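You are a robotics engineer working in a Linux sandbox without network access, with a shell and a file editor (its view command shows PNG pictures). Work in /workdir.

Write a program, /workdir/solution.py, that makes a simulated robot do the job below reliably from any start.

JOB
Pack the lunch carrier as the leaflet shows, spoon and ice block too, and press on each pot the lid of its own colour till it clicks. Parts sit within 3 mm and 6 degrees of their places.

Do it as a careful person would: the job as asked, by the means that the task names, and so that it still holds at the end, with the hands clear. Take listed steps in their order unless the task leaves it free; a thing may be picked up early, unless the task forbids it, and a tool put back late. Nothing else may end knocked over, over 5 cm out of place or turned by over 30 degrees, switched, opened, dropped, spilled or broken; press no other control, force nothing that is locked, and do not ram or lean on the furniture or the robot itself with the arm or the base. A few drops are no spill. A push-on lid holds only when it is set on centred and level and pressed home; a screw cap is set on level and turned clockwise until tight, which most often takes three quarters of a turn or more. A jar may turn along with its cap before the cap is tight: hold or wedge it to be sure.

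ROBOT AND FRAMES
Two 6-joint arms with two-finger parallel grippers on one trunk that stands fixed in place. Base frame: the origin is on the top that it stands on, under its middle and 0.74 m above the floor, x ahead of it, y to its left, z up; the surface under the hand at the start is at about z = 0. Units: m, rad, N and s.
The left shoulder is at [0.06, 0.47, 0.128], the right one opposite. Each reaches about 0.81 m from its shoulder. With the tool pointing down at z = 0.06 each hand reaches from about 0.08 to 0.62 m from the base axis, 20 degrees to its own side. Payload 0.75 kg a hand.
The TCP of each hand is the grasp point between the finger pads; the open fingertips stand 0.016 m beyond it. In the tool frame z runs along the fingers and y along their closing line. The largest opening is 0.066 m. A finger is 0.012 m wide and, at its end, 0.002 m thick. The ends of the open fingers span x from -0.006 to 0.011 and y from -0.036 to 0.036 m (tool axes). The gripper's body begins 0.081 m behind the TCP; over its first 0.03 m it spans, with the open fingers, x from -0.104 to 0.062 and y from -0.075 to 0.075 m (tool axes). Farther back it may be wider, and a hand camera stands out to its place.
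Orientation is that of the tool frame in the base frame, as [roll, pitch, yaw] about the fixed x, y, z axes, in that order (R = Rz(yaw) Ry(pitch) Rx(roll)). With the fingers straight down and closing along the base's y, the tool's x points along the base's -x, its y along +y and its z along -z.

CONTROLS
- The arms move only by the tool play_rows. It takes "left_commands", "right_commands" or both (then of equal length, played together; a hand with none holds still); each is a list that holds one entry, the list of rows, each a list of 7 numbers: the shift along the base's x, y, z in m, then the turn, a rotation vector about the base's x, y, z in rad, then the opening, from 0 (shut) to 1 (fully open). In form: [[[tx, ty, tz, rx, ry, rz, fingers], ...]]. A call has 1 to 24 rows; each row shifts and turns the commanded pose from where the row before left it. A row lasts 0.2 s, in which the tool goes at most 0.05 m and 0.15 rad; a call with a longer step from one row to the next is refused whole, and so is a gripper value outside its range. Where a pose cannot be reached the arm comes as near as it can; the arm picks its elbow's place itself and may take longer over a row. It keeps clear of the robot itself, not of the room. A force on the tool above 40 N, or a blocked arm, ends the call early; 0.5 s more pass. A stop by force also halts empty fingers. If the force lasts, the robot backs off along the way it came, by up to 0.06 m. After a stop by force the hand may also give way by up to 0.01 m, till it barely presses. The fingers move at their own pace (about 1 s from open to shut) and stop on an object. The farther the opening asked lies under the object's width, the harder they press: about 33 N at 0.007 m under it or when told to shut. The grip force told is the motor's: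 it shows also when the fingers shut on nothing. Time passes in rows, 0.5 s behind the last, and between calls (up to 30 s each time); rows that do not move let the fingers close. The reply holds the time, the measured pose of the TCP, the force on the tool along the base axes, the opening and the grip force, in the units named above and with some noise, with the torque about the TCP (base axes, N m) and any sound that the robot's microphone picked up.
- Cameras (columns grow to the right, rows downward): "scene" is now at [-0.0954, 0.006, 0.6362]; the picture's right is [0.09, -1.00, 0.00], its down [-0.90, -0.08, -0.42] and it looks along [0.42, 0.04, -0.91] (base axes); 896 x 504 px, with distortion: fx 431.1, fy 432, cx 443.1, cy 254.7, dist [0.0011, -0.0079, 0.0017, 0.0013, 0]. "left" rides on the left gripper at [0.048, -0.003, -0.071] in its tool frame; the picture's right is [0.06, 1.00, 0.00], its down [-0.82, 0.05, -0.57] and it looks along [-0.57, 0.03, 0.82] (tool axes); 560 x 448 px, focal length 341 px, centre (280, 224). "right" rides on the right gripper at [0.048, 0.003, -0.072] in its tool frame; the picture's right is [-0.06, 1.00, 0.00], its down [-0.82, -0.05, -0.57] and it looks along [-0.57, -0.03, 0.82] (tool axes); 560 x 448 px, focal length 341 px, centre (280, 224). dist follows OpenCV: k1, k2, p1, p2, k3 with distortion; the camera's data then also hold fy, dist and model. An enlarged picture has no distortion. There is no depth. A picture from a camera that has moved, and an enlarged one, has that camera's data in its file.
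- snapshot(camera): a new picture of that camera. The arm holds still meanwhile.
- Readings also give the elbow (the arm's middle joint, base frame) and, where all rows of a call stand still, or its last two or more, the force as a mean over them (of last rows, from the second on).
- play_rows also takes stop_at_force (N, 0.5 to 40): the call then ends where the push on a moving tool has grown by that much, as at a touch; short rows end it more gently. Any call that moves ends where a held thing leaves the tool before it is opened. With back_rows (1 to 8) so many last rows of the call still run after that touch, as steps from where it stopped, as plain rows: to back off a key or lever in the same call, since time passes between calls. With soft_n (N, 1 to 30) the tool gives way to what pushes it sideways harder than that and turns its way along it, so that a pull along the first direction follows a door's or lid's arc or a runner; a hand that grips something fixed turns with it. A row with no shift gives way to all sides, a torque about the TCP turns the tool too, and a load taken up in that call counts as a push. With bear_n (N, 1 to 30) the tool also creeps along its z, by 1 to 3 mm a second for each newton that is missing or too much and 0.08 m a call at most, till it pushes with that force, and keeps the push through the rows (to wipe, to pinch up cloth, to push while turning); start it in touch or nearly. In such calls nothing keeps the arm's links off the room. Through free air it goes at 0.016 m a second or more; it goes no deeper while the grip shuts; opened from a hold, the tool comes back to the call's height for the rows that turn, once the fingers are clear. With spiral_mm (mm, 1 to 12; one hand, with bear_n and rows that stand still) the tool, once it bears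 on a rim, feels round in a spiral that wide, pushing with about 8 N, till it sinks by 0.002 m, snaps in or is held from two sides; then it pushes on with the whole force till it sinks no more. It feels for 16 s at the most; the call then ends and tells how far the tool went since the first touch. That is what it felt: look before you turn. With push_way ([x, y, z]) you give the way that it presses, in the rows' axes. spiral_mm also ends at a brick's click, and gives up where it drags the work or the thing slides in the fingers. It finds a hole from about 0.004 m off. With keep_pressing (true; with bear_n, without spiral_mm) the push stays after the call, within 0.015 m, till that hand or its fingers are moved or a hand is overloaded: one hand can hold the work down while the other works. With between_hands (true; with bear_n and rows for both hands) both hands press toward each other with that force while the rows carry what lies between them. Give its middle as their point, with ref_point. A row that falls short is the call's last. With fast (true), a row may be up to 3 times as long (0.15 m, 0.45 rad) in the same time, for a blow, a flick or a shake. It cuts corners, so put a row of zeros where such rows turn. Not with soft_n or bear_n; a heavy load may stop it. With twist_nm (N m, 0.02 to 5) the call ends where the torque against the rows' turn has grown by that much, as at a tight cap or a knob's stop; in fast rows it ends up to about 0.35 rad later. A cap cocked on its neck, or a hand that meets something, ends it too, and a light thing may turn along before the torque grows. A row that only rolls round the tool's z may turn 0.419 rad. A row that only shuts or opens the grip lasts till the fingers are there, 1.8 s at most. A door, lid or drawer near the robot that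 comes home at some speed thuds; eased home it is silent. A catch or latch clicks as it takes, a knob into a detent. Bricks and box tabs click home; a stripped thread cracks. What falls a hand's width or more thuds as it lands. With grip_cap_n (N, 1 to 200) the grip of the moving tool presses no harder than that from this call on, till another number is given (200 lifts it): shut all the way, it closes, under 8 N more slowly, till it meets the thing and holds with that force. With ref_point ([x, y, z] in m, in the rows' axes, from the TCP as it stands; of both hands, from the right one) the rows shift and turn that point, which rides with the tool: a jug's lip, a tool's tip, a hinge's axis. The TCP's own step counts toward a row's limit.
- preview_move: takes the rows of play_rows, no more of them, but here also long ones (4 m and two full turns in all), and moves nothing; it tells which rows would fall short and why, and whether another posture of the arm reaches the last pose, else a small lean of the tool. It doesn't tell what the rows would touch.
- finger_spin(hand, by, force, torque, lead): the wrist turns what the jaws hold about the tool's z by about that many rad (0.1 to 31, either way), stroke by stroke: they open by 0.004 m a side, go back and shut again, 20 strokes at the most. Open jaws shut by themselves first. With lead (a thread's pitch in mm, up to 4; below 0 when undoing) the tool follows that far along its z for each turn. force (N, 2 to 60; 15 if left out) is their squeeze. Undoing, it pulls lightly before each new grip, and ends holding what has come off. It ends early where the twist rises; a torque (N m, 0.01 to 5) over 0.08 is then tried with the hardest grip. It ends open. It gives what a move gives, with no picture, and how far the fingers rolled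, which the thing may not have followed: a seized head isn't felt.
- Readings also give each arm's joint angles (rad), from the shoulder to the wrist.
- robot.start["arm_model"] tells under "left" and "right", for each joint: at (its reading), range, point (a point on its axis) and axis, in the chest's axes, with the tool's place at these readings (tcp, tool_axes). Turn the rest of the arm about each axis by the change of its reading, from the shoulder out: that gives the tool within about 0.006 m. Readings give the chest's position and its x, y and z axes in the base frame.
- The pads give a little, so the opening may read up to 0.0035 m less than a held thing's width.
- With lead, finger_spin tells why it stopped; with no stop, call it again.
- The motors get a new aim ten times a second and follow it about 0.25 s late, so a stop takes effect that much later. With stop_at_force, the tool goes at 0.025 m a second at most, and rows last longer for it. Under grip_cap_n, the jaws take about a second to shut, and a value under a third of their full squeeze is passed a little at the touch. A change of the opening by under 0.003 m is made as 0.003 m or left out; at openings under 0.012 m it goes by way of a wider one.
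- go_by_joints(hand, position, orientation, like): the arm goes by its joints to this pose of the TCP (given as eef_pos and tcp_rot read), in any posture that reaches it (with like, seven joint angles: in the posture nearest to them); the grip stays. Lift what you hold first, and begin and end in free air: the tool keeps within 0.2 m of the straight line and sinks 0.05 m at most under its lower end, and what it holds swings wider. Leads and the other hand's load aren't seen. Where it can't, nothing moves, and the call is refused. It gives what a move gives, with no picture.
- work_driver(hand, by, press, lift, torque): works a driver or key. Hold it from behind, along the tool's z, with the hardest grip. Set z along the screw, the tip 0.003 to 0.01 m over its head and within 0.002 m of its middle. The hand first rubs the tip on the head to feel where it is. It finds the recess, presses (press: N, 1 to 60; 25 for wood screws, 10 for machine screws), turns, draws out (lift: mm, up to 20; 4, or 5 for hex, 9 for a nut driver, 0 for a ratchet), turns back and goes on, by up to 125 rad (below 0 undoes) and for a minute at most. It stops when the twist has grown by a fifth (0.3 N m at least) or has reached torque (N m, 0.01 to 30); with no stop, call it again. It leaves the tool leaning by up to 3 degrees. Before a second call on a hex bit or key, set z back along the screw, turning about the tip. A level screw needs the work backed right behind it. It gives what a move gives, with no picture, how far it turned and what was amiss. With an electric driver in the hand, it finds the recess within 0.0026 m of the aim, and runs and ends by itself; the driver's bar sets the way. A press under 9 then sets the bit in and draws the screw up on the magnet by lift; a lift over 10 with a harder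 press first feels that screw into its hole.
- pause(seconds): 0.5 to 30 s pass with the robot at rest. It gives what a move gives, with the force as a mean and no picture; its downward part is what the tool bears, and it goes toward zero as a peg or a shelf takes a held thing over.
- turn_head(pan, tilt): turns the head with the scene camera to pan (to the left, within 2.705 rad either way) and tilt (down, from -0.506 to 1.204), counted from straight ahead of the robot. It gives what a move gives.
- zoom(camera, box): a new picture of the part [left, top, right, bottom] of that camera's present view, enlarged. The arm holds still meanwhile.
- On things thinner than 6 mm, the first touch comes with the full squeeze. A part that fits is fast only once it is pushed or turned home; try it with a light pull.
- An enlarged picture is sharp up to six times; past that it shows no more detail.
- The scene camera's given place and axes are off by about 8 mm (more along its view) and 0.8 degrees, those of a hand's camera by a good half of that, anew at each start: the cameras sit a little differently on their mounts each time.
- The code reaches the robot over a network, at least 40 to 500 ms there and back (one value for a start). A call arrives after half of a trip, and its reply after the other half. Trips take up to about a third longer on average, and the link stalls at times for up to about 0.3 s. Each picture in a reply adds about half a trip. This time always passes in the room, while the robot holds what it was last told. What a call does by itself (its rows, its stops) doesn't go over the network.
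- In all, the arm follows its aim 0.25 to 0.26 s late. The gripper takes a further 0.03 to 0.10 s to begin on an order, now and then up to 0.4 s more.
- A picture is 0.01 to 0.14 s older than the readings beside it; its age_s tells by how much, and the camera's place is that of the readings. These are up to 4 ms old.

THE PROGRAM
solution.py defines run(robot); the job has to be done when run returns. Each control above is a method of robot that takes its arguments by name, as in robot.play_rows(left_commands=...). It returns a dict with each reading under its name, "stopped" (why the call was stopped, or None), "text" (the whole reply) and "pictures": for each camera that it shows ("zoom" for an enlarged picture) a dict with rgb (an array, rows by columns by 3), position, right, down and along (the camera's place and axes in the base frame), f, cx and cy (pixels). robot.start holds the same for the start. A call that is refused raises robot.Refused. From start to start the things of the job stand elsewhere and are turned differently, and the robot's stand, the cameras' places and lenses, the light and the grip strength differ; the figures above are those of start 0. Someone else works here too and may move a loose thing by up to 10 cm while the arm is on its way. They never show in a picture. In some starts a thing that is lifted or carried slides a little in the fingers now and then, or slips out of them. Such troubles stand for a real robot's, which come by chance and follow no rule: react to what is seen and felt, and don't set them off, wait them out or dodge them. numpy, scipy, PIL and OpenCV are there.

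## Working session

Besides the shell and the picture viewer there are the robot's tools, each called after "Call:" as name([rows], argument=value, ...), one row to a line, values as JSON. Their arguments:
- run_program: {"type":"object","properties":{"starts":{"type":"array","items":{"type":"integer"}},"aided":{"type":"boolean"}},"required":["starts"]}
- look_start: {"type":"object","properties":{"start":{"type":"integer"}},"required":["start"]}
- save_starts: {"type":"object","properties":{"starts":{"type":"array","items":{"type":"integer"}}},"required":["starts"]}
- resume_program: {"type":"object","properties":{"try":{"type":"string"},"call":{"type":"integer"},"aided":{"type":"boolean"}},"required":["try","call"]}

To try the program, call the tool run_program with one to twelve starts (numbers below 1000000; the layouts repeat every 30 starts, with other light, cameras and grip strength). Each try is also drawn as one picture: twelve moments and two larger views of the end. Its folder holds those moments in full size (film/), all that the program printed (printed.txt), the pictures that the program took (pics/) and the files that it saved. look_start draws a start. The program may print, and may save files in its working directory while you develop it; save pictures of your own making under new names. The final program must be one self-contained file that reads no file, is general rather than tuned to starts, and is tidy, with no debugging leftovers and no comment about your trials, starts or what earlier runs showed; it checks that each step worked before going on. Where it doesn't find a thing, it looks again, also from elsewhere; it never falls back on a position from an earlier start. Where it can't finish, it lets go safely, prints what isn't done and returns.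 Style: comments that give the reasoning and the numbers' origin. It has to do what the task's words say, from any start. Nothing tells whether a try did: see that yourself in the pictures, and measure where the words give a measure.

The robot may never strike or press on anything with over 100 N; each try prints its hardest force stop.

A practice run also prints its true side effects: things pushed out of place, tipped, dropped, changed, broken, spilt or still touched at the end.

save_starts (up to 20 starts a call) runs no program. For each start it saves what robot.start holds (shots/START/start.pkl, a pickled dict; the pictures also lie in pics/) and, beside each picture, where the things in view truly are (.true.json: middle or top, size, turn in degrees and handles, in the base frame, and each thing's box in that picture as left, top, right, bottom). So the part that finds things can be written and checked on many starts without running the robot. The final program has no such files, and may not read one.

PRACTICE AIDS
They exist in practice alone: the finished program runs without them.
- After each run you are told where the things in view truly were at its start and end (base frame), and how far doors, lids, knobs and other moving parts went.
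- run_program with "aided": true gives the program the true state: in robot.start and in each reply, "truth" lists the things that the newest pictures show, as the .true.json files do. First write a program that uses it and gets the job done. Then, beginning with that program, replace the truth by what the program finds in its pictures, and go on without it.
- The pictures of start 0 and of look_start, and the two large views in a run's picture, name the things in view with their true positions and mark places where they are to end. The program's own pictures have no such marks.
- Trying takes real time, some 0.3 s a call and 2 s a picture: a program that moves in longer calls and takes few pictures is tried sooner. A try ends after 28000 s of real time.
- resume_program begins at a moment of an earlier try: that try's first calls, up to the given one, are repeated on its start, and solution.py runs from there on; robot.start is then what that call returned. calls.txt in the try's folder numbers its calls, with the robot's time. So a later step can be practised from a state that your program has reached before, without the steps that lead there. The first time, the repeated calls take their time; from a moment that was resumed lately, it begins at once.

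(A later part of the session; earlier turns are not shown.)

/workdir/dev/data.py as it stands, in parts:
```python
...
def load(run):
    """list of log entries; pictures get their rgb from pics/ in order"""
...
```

View /workdir/dev/a.png

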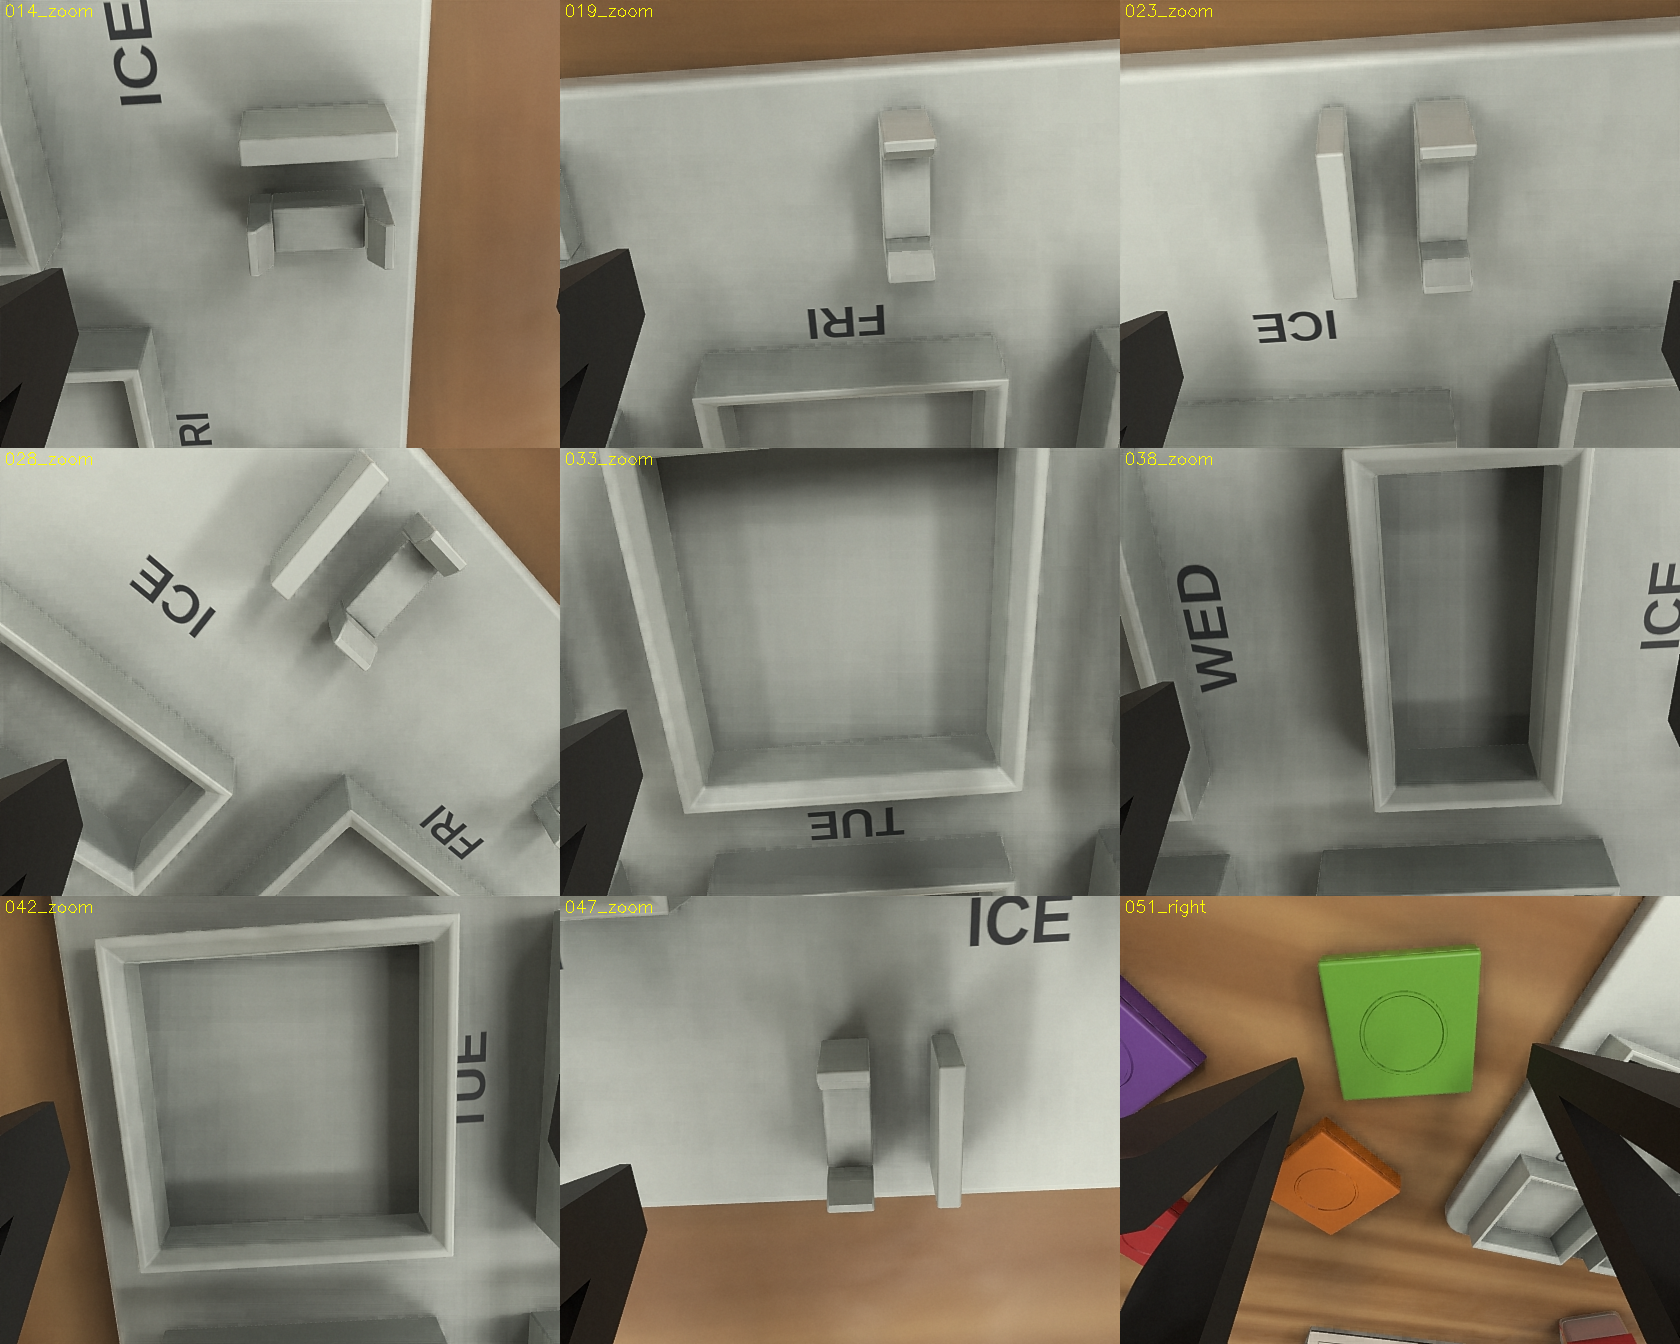

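View /workdir/dev/b.png

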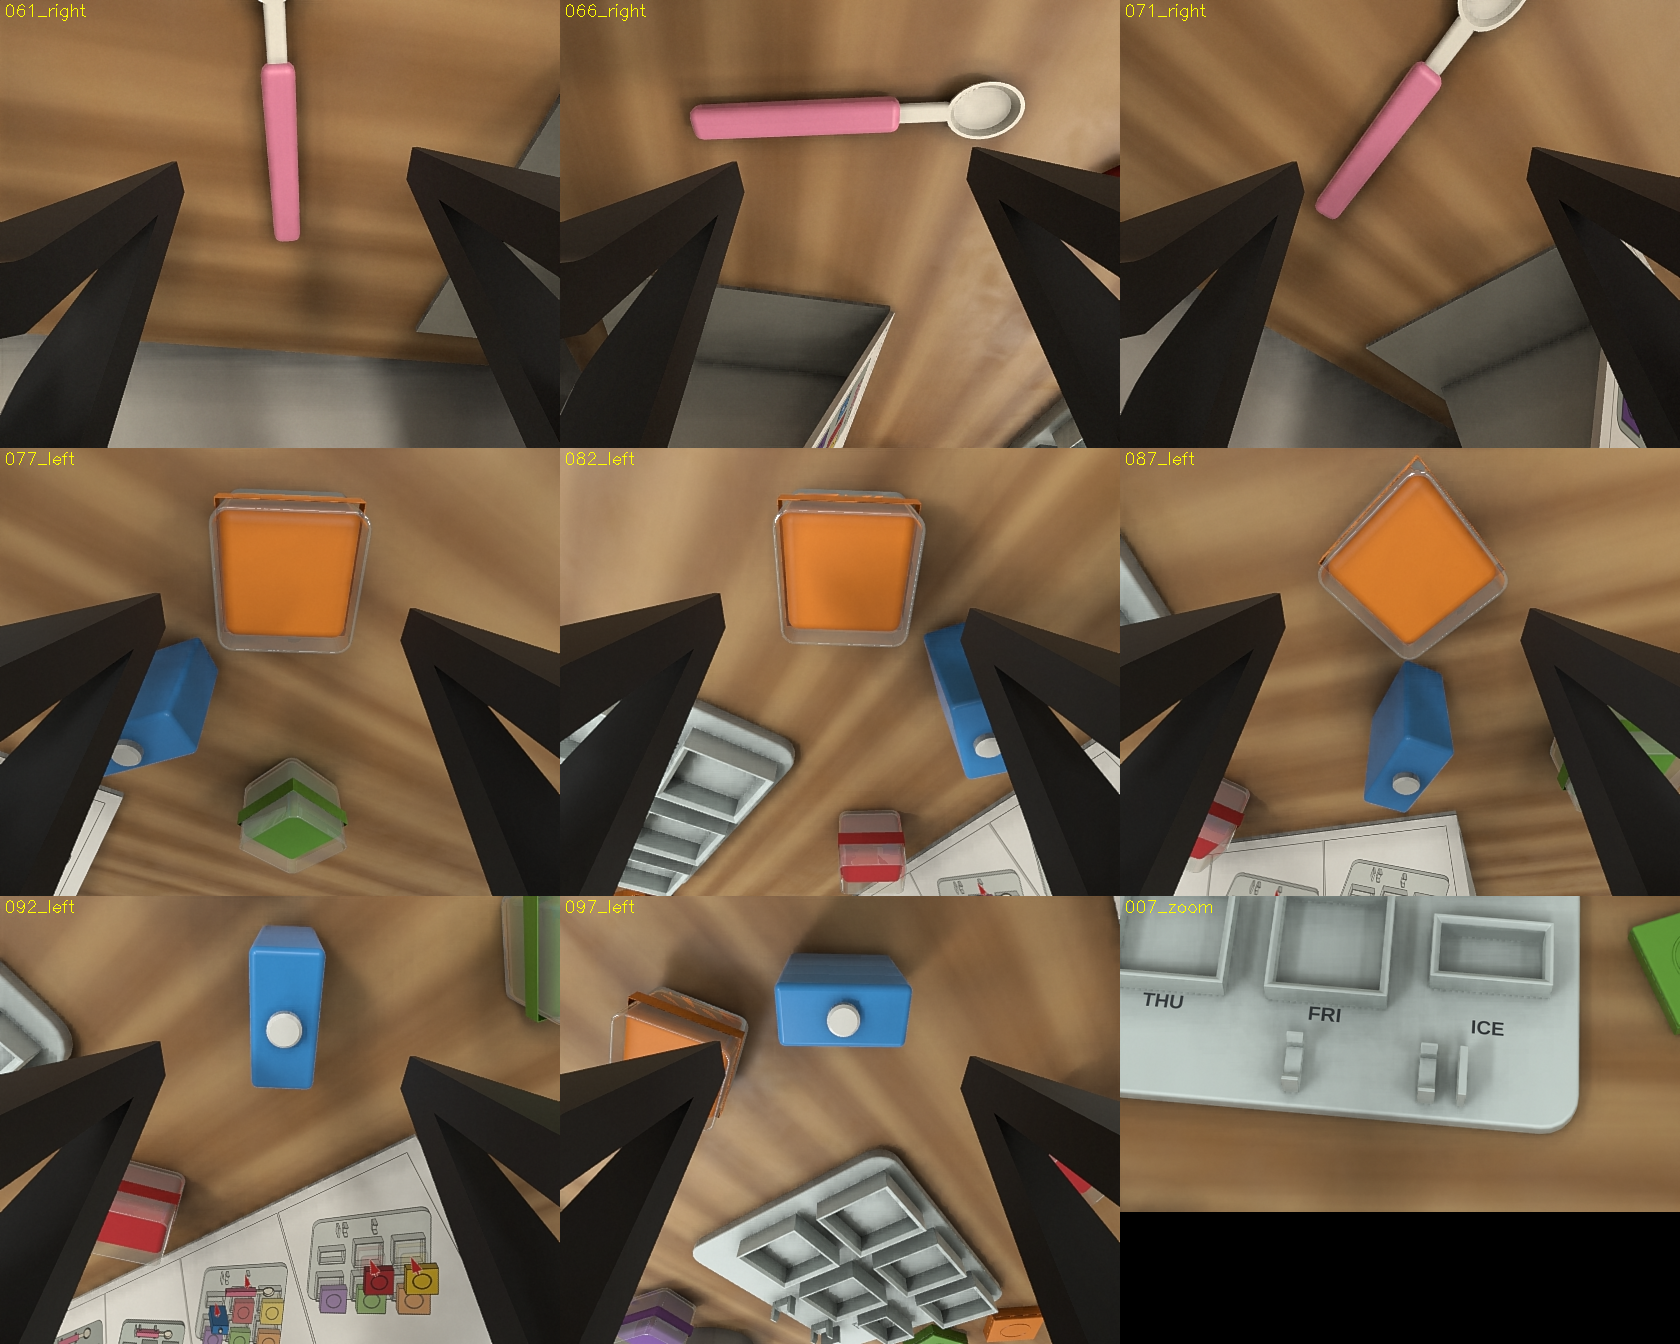

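```bash
cd /workdir; cat > dev/v0.py <<'E'
"""first vision core, for measuring the parts"""
import numpy as np, cv2
from scipy.spatial.transform import Rotation as Rot
def pose(R=np.eye(3),p=(0,0,0)):
    T=np.eye(4); T[:3,:3]=R; T[:3,3]=p; return T
def inv(T): return pose(T[:3,:3].T,-T[:3,:3].T@T[:3,3])
def rz(a): c,s=np.cos(a),np.sin(a); return np.array([[c,-s,0],[s,c,0],[0,0,1]])
def ap(T,P): return np.asarray(P)@T[:3,:3].T+T[:3,3]
def twist(x): return pose(Rot.from_rotvec(x[3:]).as_matrix(),x[:3])
def untwist(T): return np.r_[T[:3,3],Rot.from_matrix(T[:3,:3]).as_rotvec()]
class View:
    def __init__(s,p):
        rgb=p['rgb']; s.f,s.cx,s.cy=p['f'],p['cx'],p['cy']
        if 'dist' in p:
            K=np.array([[s.f,0,s.cx],[0,p['fy'],s.cy],[0,0,1]]); K2=K.copy(); K2[1,1]=s.f
            rgb=cv2.undistort(rgb,K,np.array(p['dist']),None,K2)
        s.rgb=cv2.GaussianBlur(rgb.astype(np.float32),(0,0),0.7); s.raw=rgb
        U,_,V=np.linalg.svd(np.array([p['right'],p['down'],p['along']]).T)
        s.T=pose(U@V,p['position']); s.h,s.w=rgb.shape[:2]
    def px(s,Pc): return Pc[...,:2]/Pc[...,2:]*s.f+[s.cx-.5,s.cy-.5]
def rrect(hx,hy,z,r=0,c=(0,0),n=5):
    if r==0: return np.array([[c[0]+a*hx,c[1]+b*hy,z] for a,b in ((1,1),(-1,1),(-1,-1),(1,-1))])
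    out=[]
    for k,(a,b) in enumerate(((1,1),(-1,1),(-1,-1),(1,-1))):
        for t in np.linspace(0,np.pi/2,n)+k*np.pi/2: out.append([c[0]+a*(hx-r)+r*np.cos(t),c[1]+b*(hy-r)+r*np.sin(t),z])
    return np.array(out)
def rbox(hx,hy,z0,z1,r,e,c=(0,0),e0=None):
    e0=e if e0 is None else e0
    out=[]
    for t in np.linspace(0,np.pi/2,4):
        for ee,z in ((e,z1-e+e*np.sin(t)),(e0,z0+e0-e0*np.sin(t))):
            d=ee*(1-np.cos(t)); out.append(rrect(hx-d,hy-d,z,max(r-d,1e-5),c))
    return np.vstack(out)
def outline(v,T,P,step=4):
    """samples on the outline of convex point set P: (i,j,t) index form"""
    Pc=ap(T,P)
    if (Pc[:,2]<0.01).any():
        ok=np.flatnonzero(Pc[:,2]>=0.01)
        if len(ok)<3: return np.zeros(0,int),np.zeros(0,int),np.zeros(0),np.zeros((0,2))
    else: ok=np.arange(len(P))
    uv=v.px(Pc[ok]); h=cv2.convexHull(uv.astype(np.float32),returnPoints=False)[:,0]
    i=ok[h]; j=np.roll(i,-1); a=uv[h]; d=np.roll(a,-1,0)-a; L=np.linalg.norm(d,axis=1)+1e-9
    cum=np.r_[0,np.cumsum(L)]; s=np.arange(step/2,cum[-1],step); k=np.searchsorted(cum,s)-1
    t=(s-cum[k])/L[k]
    keep=(L[k]<12)|((t*L[k]>3)&((1-t)*L[k]>3))
    zi,zj=Pc[i[k],2],Pc[j[k],2]; t=t*zi/(t*zi+(1-t)*zj)
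    n=np.c_[d[k,1],-d[k,0]]/L[k,None]
    return i[k][keep],j[k][keep],t[keep],n[keep]
def boxhit(o,P,lo,hi):
    d=P-o; d=np.where(np.abs(d)<1e-9,1e-9,d)
    t0=(np.array(lo)-o)/d; t1=(np.array(hi)-o)/d
    a=np.minimum(t0,t1).max(1); b=np.maximum(t0,t1).min(1)
    return (a<b)&(b>0)&(a<1-0.002/np.linalg.norm(d,axis=1))
def profiles(v,uv,n,R):
    s=np.arange(-R-3,R+4,dtype=np.float32)
    tang=np.c_[-n[:,1],n[:,0]]; acc=0
    for o in (-1,0,1):
        g=(uv+o*tang)[:,None]+s[None,:,None]*n[:,None]
        acc=acc+cv2.remap(v.rgb,g[...,0].astype(np.float32),g[...,1].astype(np.float32),cv2.INTER_LINEAR,borderMode=cv2.BORDER_REPLICATE)
    return acc/3
def draw(v,items,scale=2):
    im=cv2.resize(v.raw[:,:,::-1],None,fx=scale,fy=scale,interpolation=cv2.INTER_CUBIC)
    for uv,col in items:
        for p in uv:
            if np.all(np.abs(p)<5000): cv2.circle(im,tuple(np.round(((p+.5)*scale-.5)*16).astype(int)),12,col,-1,cv2.LINE_AA,4)
    return im
E
cat > dev/car0.py <<'E'
import sys; sys.path.insert(0,'/workdir/dev')
from v0 import *; from data import load; from mont import mont
par=dict(ph=.008,pr=.018,pe=.0015,px=.08,y1=.062,y2=-.012,wo=.0295,wz=.026,wi=.026,wc=.023,iox=.0295,ioy=.0165,iix=.026,iiy=.013,iz=.026,ic=.023,ix=.08,iy=-.012)
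def model(q):
    M=[('plate',rbox(.125,.102,0,q['ph'],q['pr'],q['pe']))]
    B=[]
    for c in [(-q['px'],q['y1']),(0,q['y1']),(q['px'],q['y1']),(-q['px'],q['y2']),(0,q['y2'])]:
        M+=[('rim',rrect(q['wo'],q['wo'],q['wz'],c=c)),('hole',rrect(q['wi'],q['wi'],q['wc'],c=c))]
        B.append(([c[0]-q['wo'],c[1]-q['wo'],0],[c[0]+q['wo'],c[1]+q['wo'],q['wz']]))
    c=(q['ix'],q['iy'])
    M+=[('rim',rrect(q['iox'],q['ioy'],q['iz'],c=c)),('hole',rrect(q['iix'],q['iiy'],q['ic'],c=c))]
    B.append(([c[0]-q['iox'],c[1]-q['ioy'],0],[c[0]+q['iox'],c[1]+q['ioy'],q['iz']]))
    return M,B
def measure(v,T,q,R,kinds=('plate','rim','hole')):
    M,B=model(q); o=inv(T)[:3,3]; out=[]
    for m,(kind,P) in enumerate(M):
        if kind not in kinds: continue
        i,j,t,n=outline(v,T,P); X=P[i]+(P[j]-P[i])*t[:,None]; uv=v.px(ap(T,X))
        ok=(uv>4).all(1)&(uv<[v.w-5,v.h-5]).all(1)
        for b,(lo,hi) in enumerate(B):
            if b!=(m-1)//2: ok&=~boxhit(o,X,np.array(lo)-.001,np.array(hi)+.001)
        if kind=='hole':
            ctr=P.mean(0); e=(P[i]+P[j])/2-ctr; e/=np.linalg.norm(e,axis=1)[:,None]+1e-9
            ray=o-X; ok&=(ray*e).sum(1)<0.7*ray[:,2]
        if not ok.any(): continue
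        i,j,t,n,X,uv=[a[ok] for a in (i,j,t,n,X,uv)]
        pr=profiles(v,uv,n,R); lum=pr.mean(2)
        if kind=='plate': F=(pr[...,2]-pr[...,0])/(pr[...,2]+pr[...,0]+10)*3
        else: F=np.log(lum+5)*(1 if kind=='rim' else -1)
        g=F[:,:-2]-F[:,2:]; g=g[:,1:-1]  # s=-R-1..R+1
        s=np.arange(-R,R+1); gm=g[:,1:-1]
        peak=(gm>=g[:,:-2])&(gm>=g[:,2:])&(gm>(.1 if kind=='plate' else .035))
        dark=np.minimum(lum[:,:-6],lum[:,6:])<48
        sc=np.where(peak&~dark,np.minimum(gm,.2)*np.exp(-.5*(s/(.7*R))**2),0); k=sc.argmax(1); r=np.arange(len(k))
        a,b,c=g[r,k],g[r,k+1],g[r,k+2]; off=s[k]+.5*(a-c)/np.minimum(a-2*b+c,-1e-6)
        ok=sc[r,k]>0
        out.append((m,i[ok],j[ok],t[ok],n[ok],(uv+off[:,None]*n)[ok],X[ok]))
    return out
def fitpose(v,T,q,sched,kinds=('plate','rim','hole')):
    for R in sched:
        ms=measure(v,T,q,R,kinds)
        X=np.vstack([m[6] for m in ms]); n=np.vstack([m[4] for m in ms]); tg=np.vstack([m[5] for m in ms])
        for it in range(5):
            Pc=ap(T,X); r=((tg-v.px(Pc))*n).sum(1)
            g=np.c_[n,-(n*Pc[:,:2]).sum(1)/Pc[:,2]]*v.f/Pc[:,2:]; g=g@T[:3,:3]
            J=np.c_[g,np.cross(X,g)]
            w=1/(1+(r/max(.5,R/(2+it)))**2)
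            T=T@twist(np.linalg.solve((J.T*w)@J+np.diag([1e5]*3+[1e3]*3),(J.T*w)@r))
    return T,r,ms
def truthT(t):
    return pose(rz(np.radians(t['yaw'])),[t['centre'][0],t['centre'][1],0])
def show(v,T,q,scale=2):
    M,B=model(q); it=[]
    for kind,P in M:
        i,j,t,n=outline(v,T,P,6); it.append((v.px(ap(T,P[i]+(P[j]-P[i])*t[:,None])),(0,0,255) if kind!='hole' else (255,0,0)))
    return draw(v,it,scale)
if __name__=='__main__':
    P,L=load('006_start4'); ims=[]
    Tc=truthT(P[0]['truth']['lunch carrier'])
    v=View(P[1]); T,r,ms=fitpose(v,inv(v.T)@Tc,par,[40,20,10,5],('plate',)); print(np.median(np.abs(r)))
    cv2.imwrite('dev/a.png',show(v,T,par,2)[100:900,400:1400])
E
python3 dev/car0.py
```

```text
0.05469093396514394
```

View /workdir/dev/a.png

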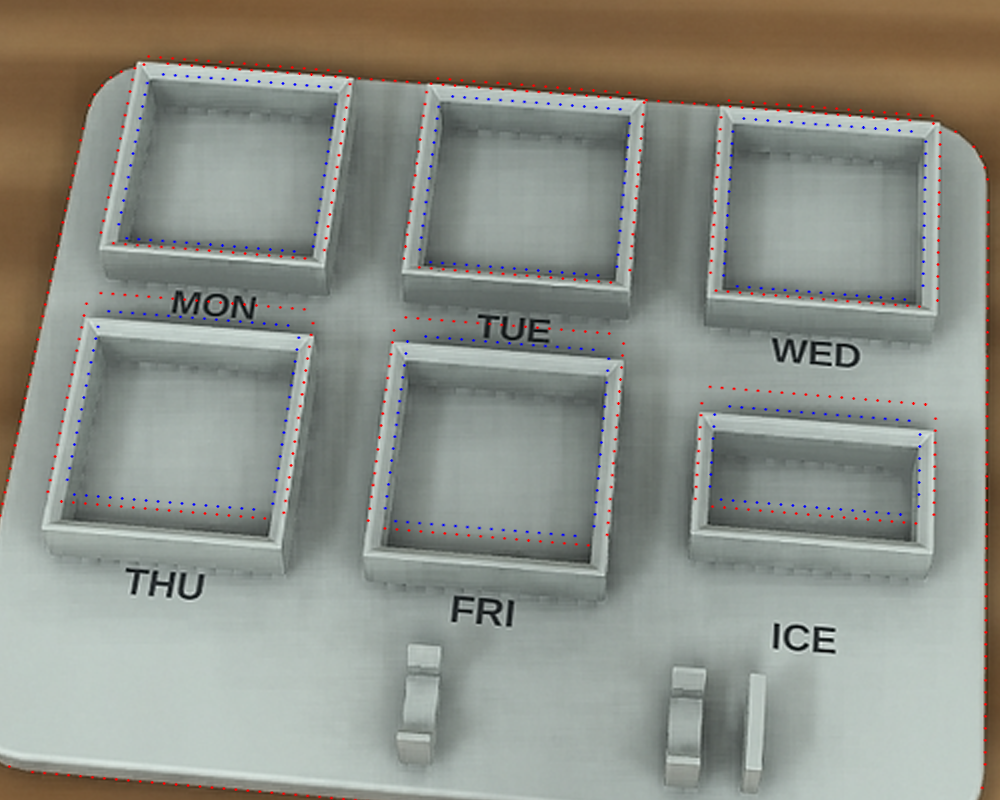

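```bash
cd /workdir; cat > dev/car1.py <<'E'
import sys; sys.path.insert(0,'/workdir/dev')
from car0 import *
import pickle
from scipy.optimize import least_squares
par.update(y1=.061,y2=-.02,iy=-.02,wo=.029,iox=.029,ioy=.016,wi=.0255,iix=.0255,iiy=.0125)
views=[]
for run in ('005_start0','005_start4'):
    P,L=load(run); Tc=truthT(P[0]['truth']['lunch carrier'])
    for k,p in enumerate(P):
        if p['cam']=='scene' and not p['zoom']: continue
        if p['cam']!='scene' and p['read'][p['cam']+'_width']<.06: continue
        v=View(p); T0=inv(v.T)@Tc
        best=None
        for trial in range(6):
            rng=np.random.default_rng(trial)
            T=twist(np.r_[0,0,0,rng.normal(size=3)*.04*(trial>0)])@T0
            try:
                T,r,ms=fitpose(v,T,par,[50,30,15],('plate',))
                T,r,ms=fitpose(v,T,par,[12,8,5,3,3])
            except Exception as e: continue
            sc=(np.abs(r)<.7).sum()
            if best is None or sc>best[0]: best=(sc,T,r)
        views.append(dict(run=run,k=k,p=p,v=v,T=best[1],Tc=Tc))
        E=untwist(inv(v.T)@Tc@inv(best[1]))
        print(run,k,p['cam'],best[0],len(best[2]),np.round(E[:3]*1000,1),np.round(np.degrees(E[3:]),1))
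keys=list(par)
for rep in range(3):
    use=[]
    for w in views:
        w['T'],r,w['ms']=fitpose(w['v'],w['T'],par,[4,3])
        if (np.abs(r)<.7).mean()>.6: use.append(w)
    def res(x):
        q=dict(zip(keys,x[:len(keys)])); M,B=model(q); out=[]
        for a,w in enumerate(use):
            T=w['T']@twist(x[len(keys)+6*a:][:6])
            X=np.vstack([M[m][1][i]+(M[m][1][j]-M[m][1][i])*t[:,None] for m,i,j,t,n,tg,_ in w['ms']])
            out.append(((np.vstack([m[5] for m in w['ms']])-w['v'].px(ap(T,X)))*np.vstack([m[4] for m in w['ms']])).sum(1))
        return np.concatenate(out)
    x=np.r_[[par[k] for k in keys],np.zeros(6*len(use))]
    for it in range(4):
        r=res(x); J=np.array([(res(x+1e-6*e)-r)/1e-6 for e in np.eye(len(x))]).T
        wt=1/(1+(r/.3)**2); x=x-np.linalg.solve((J.T*wt)@J+1e3*np.eye(len(x)),(J.T*wt)@r)
    par.update(zip(keys,x[:len(keys)]))
    print(len(use),np.median(np.abs(r)),{k:round(float(v)*1000,2) for k,v in par.items()})
for w in views:
    w['T'],r,ms=fitpose(w['v'],w['T'],par,[4,3]); w['good']=(np.abs(r)<.7).mean()
pickle.dump((par,[dict(run=w['run'],k=w['k'],cam=w['p']['cam'],zoom=w['p']['zoom'],read=w['p']['read'],Tv=w['v'].T,T=w['T'],Tc=w['Tc'],good=w['good']) for w in views]),open('dev/car1.pkl','wb'))
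E
time python3 dev/car1.py | tail -42
```

```text
005_start0 34 right 380 771 [ 0.4 -9.   1.7] [-1.5  0.4  1.6]
005_start0 35 right 316 659 [-8.3 -7.5 -1.8] [0.4 1.2 2. ]
005_start0 36 right 139 280 [ 9.  43.5 28.4] [12.6 -5.6  1.5]
005_start0 37 right 327 656 [ 0.1 -8.9 -0.4] [-1.6  0.6  1.8]
005_start0 38 right 340 824 [ 6.6 -5.8 -2.9] [-1.2 -0.6  1.2]
005_start0 43 right 368 711 [ 0.1 -8.6 -0.2] [-1.5  0.6  1.7]
005_start4 1 scene 632 1511 [-8.5 -3.3 -8.3] [ 0.3  0.6 -0.3]
005_start4 2 left 386 785 [ 2.7 -2.4  4.5] [ 0.6 -1.7  2.4]
005_start4 3 left 359 676 [ 2.  -0.1  4.5] [ 0.8 -1.5  2.1]
005_start4 4 left 325 646 [ 3.5 -0.4  5.2] [ 0.7 -2.   1.8]
005_start4 5 left 354 775 [ 0.7 -0.2  4.7] [ 0.6 -2.   1.9]
005_start4 6 left 454 839 [-1.9  0.7  5.8] [ 0.2 -1.8  2. ]
005_start4 8 left 357 759 [-0.4  0.5  4.9] [ 0.1 -1.6  1.9]
005_start4 9 left 468 903 [-2.1 -0.1  5.9] [ 0.2 -1.8  2.1]
005_start4 10 left 320 646 [-6.2  4.7  6.5] [ 0.6 -0.6  2.7]
005_start4 11 left 378 611 [2.2 0.1 5.6] [-0.5 -1.9  2. ]
005_start4 12 left 312 429 [-0.2 -0.7  6.4] [ 0.5 -1.7  1.5]
005_start4 13 left 364 806 [ 2.5 -1.5  5.1] [ 0.6 -1.7  2.5]
005_start4 14 left 342 707 [ 4.2 -1.4  6. ] [ 0.3 -1.5  2.5]
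005_start4 15 left 367 521 [ 1.1 -1.7  8.6] [-0.5 -0.8  2.8]
005_start4 16 left 368 752 [ 2.8 -2.6  4.7] [ 0.6 -1.7  2.4]
005_start4 17 left 414 816 [ 2.6 -2.   2.1] [ 0.5 -1.8  2.4]
005_start4 22 left 363 747 [ 2.7 -2.3  4.7] [ 0.6 -1.7  2.5]
005_start4 23 right 370 754 [ 0.  -2.5 -2.1] [-0.5  0.2  0.6]
005_start4 24 right 355 674 [-0.  -1.3 -2.9] [-0.3  0.4  0.5]
005_start4 25 right 290 664 [-0.3 -2.6 -2.5] [-0.7  0.4  0.3]
005_start4 26 right 340 746 [ 0.1  1.  -0.6] [-0.6  0.   0.3]
005_start4 27 right 461 804 [0.3 3.9 2. ] [-0.2 -0.7 -0.2]
005_start4 29 right 380 691 [1.1 2.3 1.5] [-0.4 -0.8 -0.5]
005_start4 30 right 467 863 [0.9 3.9 0.8] [-0.2 -0.9  0. ]
005_start4 31 right 327 684 [0.8 9.2 2.1] [ 1.3 -1.4 -0.6]
005_start4 32 right 430 677 [-8.   4.6 -0.2] [ 0.9 -0.   0.1]
005_start4 33 right 280 460 [-0.8  1.9  4.1] [-0.8 -0.5 -0.1]
005_start4 34 right 387 747 [ 0.4 -3.1 -0.9] [-0.7  0.1  0.6]
005_start4 35 right 373 730 [-4.3 -3.8 -2.9] [-0.2  0.7  0.8]
005_start4 36 right 362 519 [-5.3 -3.1 -0.9] [ 0.2 -0.2  0.3]
005_start4 37 right 370 742 [-0.4 -2.8 -2. ] [-0.6  0.2  0.6]
005_start4 38 right 425 895 [-6.1 -0.8 -1.5] [-0.1  1.1  1.1]
005_start4 43 right 380 745 [-0.2 -2.5 -2. ] [-0.5  0.2  0.7]
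10 0.19256959816166164 {'ph': 10.03, 'pr': 17.57, 'pe': 4.56, 'px': 79.49, 'y1': 62.42, 'y2': -19.6, 'wo': 29.6, 'wz': 24.91, 'wi': 25.71, 'wc': 22.47, 'iox': 29.98, 'ioy': 16.52, 'iix': 26.07, 'iiy': 12.94, 'iz': 24.14, 'ic': 21.31, 'ix': 79.87, 'iy': -18.96}
47 0.14774731251486134 {'ph': 9.66, 'pr': 18.08, 'pe': 2.5, 'px': 79.77, 'y1': 60.91, 'y2': -19.0, 'wo': 29.99, 'wz': 24.75, 'wi': 25.93, 'wc': 22.37, 'iox': 30.02, 'ioy': 17.07, 'iix': 25.9, 'iiy': 13.01, 'iz': 24.67, 'ic': 22.39, 'ix': 79.8, 'iy': -19.02}
65 0.12846513380150038 {'ph': 10.54, 'pr': 17.92, 'pe': 2.25, 'px': 79.83, 'y1': 60.83, 'y2': -19.01, 'wo': 30.01, 'wz': 25.75, 'wi': 25.96, 'wc': 23.39, 'iox': 30.0, 'ioy': 17.04, 'iix': 25.9, 'iiy': 13.02, 'iz': 25.73, 'ic': 23.46, 'ix': 79.81, 'iy': -19.05}
real	1m5.144s
user	1m5.350s
sys	0m1.991s
```

```bash
cd /workdir; sed -i 's/^par.update(y1=.061.*/par.update(y1=.061,y2=-.019,iy=-.019,wo=.030,iox=.030,ioy=.017,wi=.026,iix=.026,iiy=.013,ph=.012,wz=.027,iz=.027,wc=.0246,ic=.0246,pe=.002)/; s/^        print(run,k,p/        if 0: print(run,k,p/' dev/car1.py; python3 dev/car1.py | tail -2
cat > dev/kin0.py <<'E'
import sys; sys.path.insert(0,'/workdir/dev')
from v0 import *
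import pickle
from scipy.optimize import least_squares
par,V=pickle.load(open('/workdir/dev/car1.pkl','rb'))
def chain(am,q):
    """joint axes/points at q, and tool pose"""
    T=np.eye(4); out=[]
    for j in (0,1,3,4,5,6):
        a=np.array(am['axis'][j]); a/=np.linalg.norm(a); p=np.array(am['point'][j])+[0,0,.128]
        out.append((T[:3,:3]@a,ap(T,p)))
        R=Rot.from_rotvec(a*(q[j]-am['at'][j])).as_matrix(); T=T@pose(R,p-R@p)
    U,_,Vt=np.linalg.svd(np.array(am['tool_axes']).T)
    return out,T@pose(U@Vt,np.array(am['tcp'])+[0,0,.128])
np.set_printoptions(precision=1,suppress=True,linewidth=200)
for run,s in (('005_start0',0),('005_start4',4)):
  am=pickle.load(open(f'/workdir/shots/{s}/start.pkl','rb'))['arm_model']
  for h in ('left','right'):
    W=[w for w in V if w['run']==run and w['cam']==h and w['good']>.6 and not w['zoom']]
    print(run,h,len(W))
    for w in W:
        r=w['read']; Tr=pose(Rot.from_euler('xyz',r[h+'_tcp_rot']).as_matrix(),r[h+'_eef_pos'])
        C=inv(Tr)@w['Tv']; Tt=w['Tc']@inv(w['T'])@inv(C)
        ax,Tf=chain(am[h],r[h+'_joint angles'])
        w.update(Tr=Tr,Tt=Tt,ax=ax,C=C)
        J=np.array([np.r_[np.cross(a,Tr[:3,3]-p),a] for a,p in ax]).T
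        e=np.r_[Tt[:3,3]-Tr[:3,3],Rot.from_matrix(Tt[:3,:3]@Tr[:3,:3].T).as_rotvec()]
        w.update(J=J,e=e)
        if h=='left' and s==0: print(w['k'],np.round(r[h+'_joint angles'],2),'fk',(Tf[:3,3]-Tr[:3,3])*1e3,'err',e[:3]*1e3,np.degrees(e[3:]),'q',np.degrees(np.linalg.solve(J,e)),C[:3,3]*1e3)
    # linear model: joint offsets, carrier xy/yaw/z, mount
    A=[];b=[]
    for w in W:
        R=w['Tr'][:3,:3]; p=w['Tr'][:3,3]
        B=np.zeros((6,6)); B[:3,:3]=R; B[3:,3:]=R
        G=np.zeros((6,4)); G[:3,:3]=np.eye(3); G[:3,3]=np.cross([0,0,1],p-w['Tc'][:3,3]); G[5,3]=1
        A.append(np.c_[w['J'],B,G]); b.append(w['e'])
    A=np.vstack(A); b=np.concatenate(b); wt=np.tile([1/.0005]*3+[1/.003]*3,len(W))
    pr=np.r_[[.05]*6,[.004]*3,[.008]*3,[.0004]*3,.005]
    x=np.linalg.solve((A.T*wt**2)@A+np.diag(1/pr**2),(A.T*wt**2)@b)
    r=(b-A@x).reshape(-1,6)
    print('q',np.degrees(x[:6]),'mount',x[6:9]*1e3,np.degrees(x[9:12]),'car',x[12:15]*1e3,np.degrees(x[15:]))
    print('rms',r[:,:3].std(0)*1e3,np.degrees(r[:,3:].std(0)))
    if h=='left' and s==0: print(np.c_[r[:,:3]*1e3,np.degrees(r[:,3:])])
E
python3 dev/kin0.py
```

```text
64 0.12482606003180813 {'ph': 10.57, 'pr': 17.9, 'pe': 2.22, 'px': 79.84, 'y1': 60.81, 'y2': -19.01, 'wo': 30.01, 'wz': 25.78, 'wi': 25.96, 'wc': 23.43, 'iox': 29.99, 'ioy': 17.04, 'iix': 25.9, 'iiy': 13.02, 'iz': 25.78, 'ic': 23.51, 'ix': 79.82, 'iy': -19.05}
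64 0.12511675528195912 {'ph': 10.55, 'pr': 17.9, 'pe': 2.22, 'px': 79.84, 'y1': 60.81, 'y2': -19.01, 'wo': 30.01, 'wz': 25.77, 'wi': 25.96, 'wc': 23.42, 'iox': 29.99, 'ioy': 17.04, 'iix': 25.9, 'iiy': 13.02, 'iz': 25.77, 'ic': 23.5, 'ix': 79.81, 'iy': -19.05}
005_start0 left 14
2 [ 1.2  0.6  0.   0.8 -0.   1.8  1.2] fk [-0.2  0.3 -0.7] err [-1.  -0.8  6.7] [-2.   1.9 -2.3] q [-0.8 -0.8  0.1  2.5 -0.4 -2.7] [ 46.6  -2.4 -69.9]
3 [ 1.1  0.4  0.   1.3 -0.   1.4  1.2] fk [-0.1 -0.1  0.4] err [-1.5 -2.3  6.7] [-2.   1.7 -1.5] q [-0.7 -0.8 -0.1  2.4 -0.3 -2.7] [ 46.6  -2.9 -70.2]
4 [1.1 0.5 0.  1.3 0.  1.3 1.1] fk [-0.1 -0.1 -0.1] err [-1.2 -1.9  6.9] [-2.   1.5 -1.4] q [-0.7 -0.9  0.1  2.4 -0.3 -2.7] [ 46.6  -3.  -70. ]
5 [1.1 0.4 0.  1.3 0.  1.5 0.3] fk [-0.2 -0.3 -0.2] err [-0.2 -5.6  6.5] [-2.2  1.  -1.7] q [-0.4 -0.2 -0.9  1.8 -0.3 -2.4] [ 46.4  -1.9 -70. ]
6 [ 1.   0.5  0.   1.1  0.   1.6 -0.6] fk [-0.4 -0.1 -0.6] err [-2.  -8.5  6.9] [-2.6  0.1 -1.8] q [ 0.1 -0.3 -0.8  1.6 -1.  -1.7] [ 47.4  -1.5 -69.9]
8 [ 0.9  0.4  0.   1.5  0.2  1.1 -0.7] fk [-0.1  0.3  0. ] err [ 0.3 -7.4  9.8] [-2.5 -0.8 -0.7] q [ 0.1 -0.8 -0.2  1.3 -1.2 -1.2] [ 48.   -1.5 -70.1]
9 [ 1.1  0.8  0.   0.6 -0.1  1.9 -0.6] fk [-0.5 -0.3 -0.3] err [-2.2 -8.5  3.5] [-2.5  1.1 -2.4] q [ 0.   0.2 -1.5  1.8 -0.6 -2.1] [ 47.4  -1.9 -70.3]
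10 [ 0.9  0.6  0.   1.   0.   1.6 -1.4] fk [-0.1 -0.3  0.7] err [-6.  -9.3  7.1] [-3.2 -0.  -1.9] q [ 0.4 -1.3  0.9  1.9 -2.2 -1.5] [ 48.9  -2.  -69.8]
11 [ 0.9  0.6  0.   1.   0.   1.6 -2.1] fk [ 0.  -0.1 -0.1] err [-9.1 -7.2  7.2] [-3.7  0.4 -1.8] q [ 0.3 -2.5  3.   2.5 -3.2 -1.6] [ 49.2  -2.5 -70. ]
12 [ 1.1  0.3  0.   1.5  0.1  1.  -0.5] fk [ 0.6  0.2 -0.4] err [-1.  -7.9 10.4] [-2.4 -0.6 -0.6] q [ 0.3 -0.6 -0.6  0.8 -1.1 -0.8] [ 47.9  -1.4 -70.2]
13 [1.1 0.9 0.  0.3 0.2 2.  1.2] fk [0.6 0.3 0.2] err [ 1.7 -3.2 12.8] [-3.7  1.1 -2.4] q [-0.8 -0.1 -2.2  2.4 -0.  -2.5] [ 47.   -3.1 -73.3]
14 [ 1.2  0.7  0.   0.7 -0.   1.7  2. ] fk [-0.   0.3 -0.2] err [-4.5  1.4  7.2] [-2.4  2.5 -2.2] q [-0.8 -2.6  3.2  3.1 -2.1 -2.6] [ 47.   -3.8 -70.2]
16 [1.2 0.7 0.  0.6 0.  1.9 1.2] fk [-0.3 -0.3 -0.1] err [-0.6 -0.3  6.7] [-2.1  1.8 -2.5] q [-0.9 -1.   0.5  2.5 -0.7 -2.6] [ 46.5  -2.8 -70.1]
22 [1.2 0.7 0.  0.6 0.  1.9 1.2] fk [-0.1  0.2  0.1] err [-0.5 -0.5  7. ] [-2.1  1.8 -2.5] q [-0.9 -0.8  0.1  2.5 -0.5 -2.6] [ 46.4  -2.8 -69.9]
q [-0.3 -1.4  1.   2.4 -1.6 -2.7] mount [-4.4  2.9  0.1] [-0.7  0.3  0.1] car [-0.3  0.3 -0.2] [0.6]
rms [0.6 0.5 1.3] [0.3 0.2 0.1]
[[-0.2  0.1 -0.8  0.1  0.1  0.1]
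 [-0.2 -1.   0.3  0.2  0.  -0.1]
 [-0.5 -0.4 -0.   0.2  0.1 -0.1]
 [ 0.6 -0.5  0.6  0.1  0.  -0.1]
 [ 0.7 -0.1 -0.1  0.1 -0.   0.1]
 [ 0.8  0.7  0.3  0.1  0.  -0.1]
 [-1.2  0.3 -1.6  0.   0.   0.1]
 [ 0.1  0.   0.1  0.  -0.1  0. ]
 [-0.4  0.5 -0.7  0.   0.1  0. ]
 [-0.3 -0.2  0.3 -0.  -0.3  0. ]
 [ 1.1 -0.8  4.2 -1.  -0.6  0.1]
 [-0.9  0.7 -0.8  0.1  0.2 -0. ]
 [-0.1  0.7 -1.1  0.1  0.1  0.1]
 [ 0.   0.5 -0.8  0.1  0.1  0.1]]
005_start0 right 14
q [ 0.9 -0.7  0.5 -0.3 -2.   1.6] mount [-1.5 -5.4  3.5] [0.6 0.1 0. ] car [-0.5 -0.8 -0.1] [-0.2]
rms [0.3 0.4 0.5] [0.  0.1 0. ]
005_start4 left 15
q [-0.1  0.1 -0.1  0.7  0.3 -2.6] mount [-3.1 -1.1  3.2] [0.  0.2 0.1] car [-0.1  0.4 -0. ] [-0.3]
rms [0.2 0.2 0.4] [0.  0.1 0.1]
005_start4 right 15
q [ 0.4  0.1 -0.4 -0.3 -0.2  0.1] mount [-0.2 -4.  -1.5] [-0.2  0.1  0. ] car [-0.   0.3 -0. ] [-0.6]
rms [0.3 0.2 0.2] [0. 0. 0.]
```

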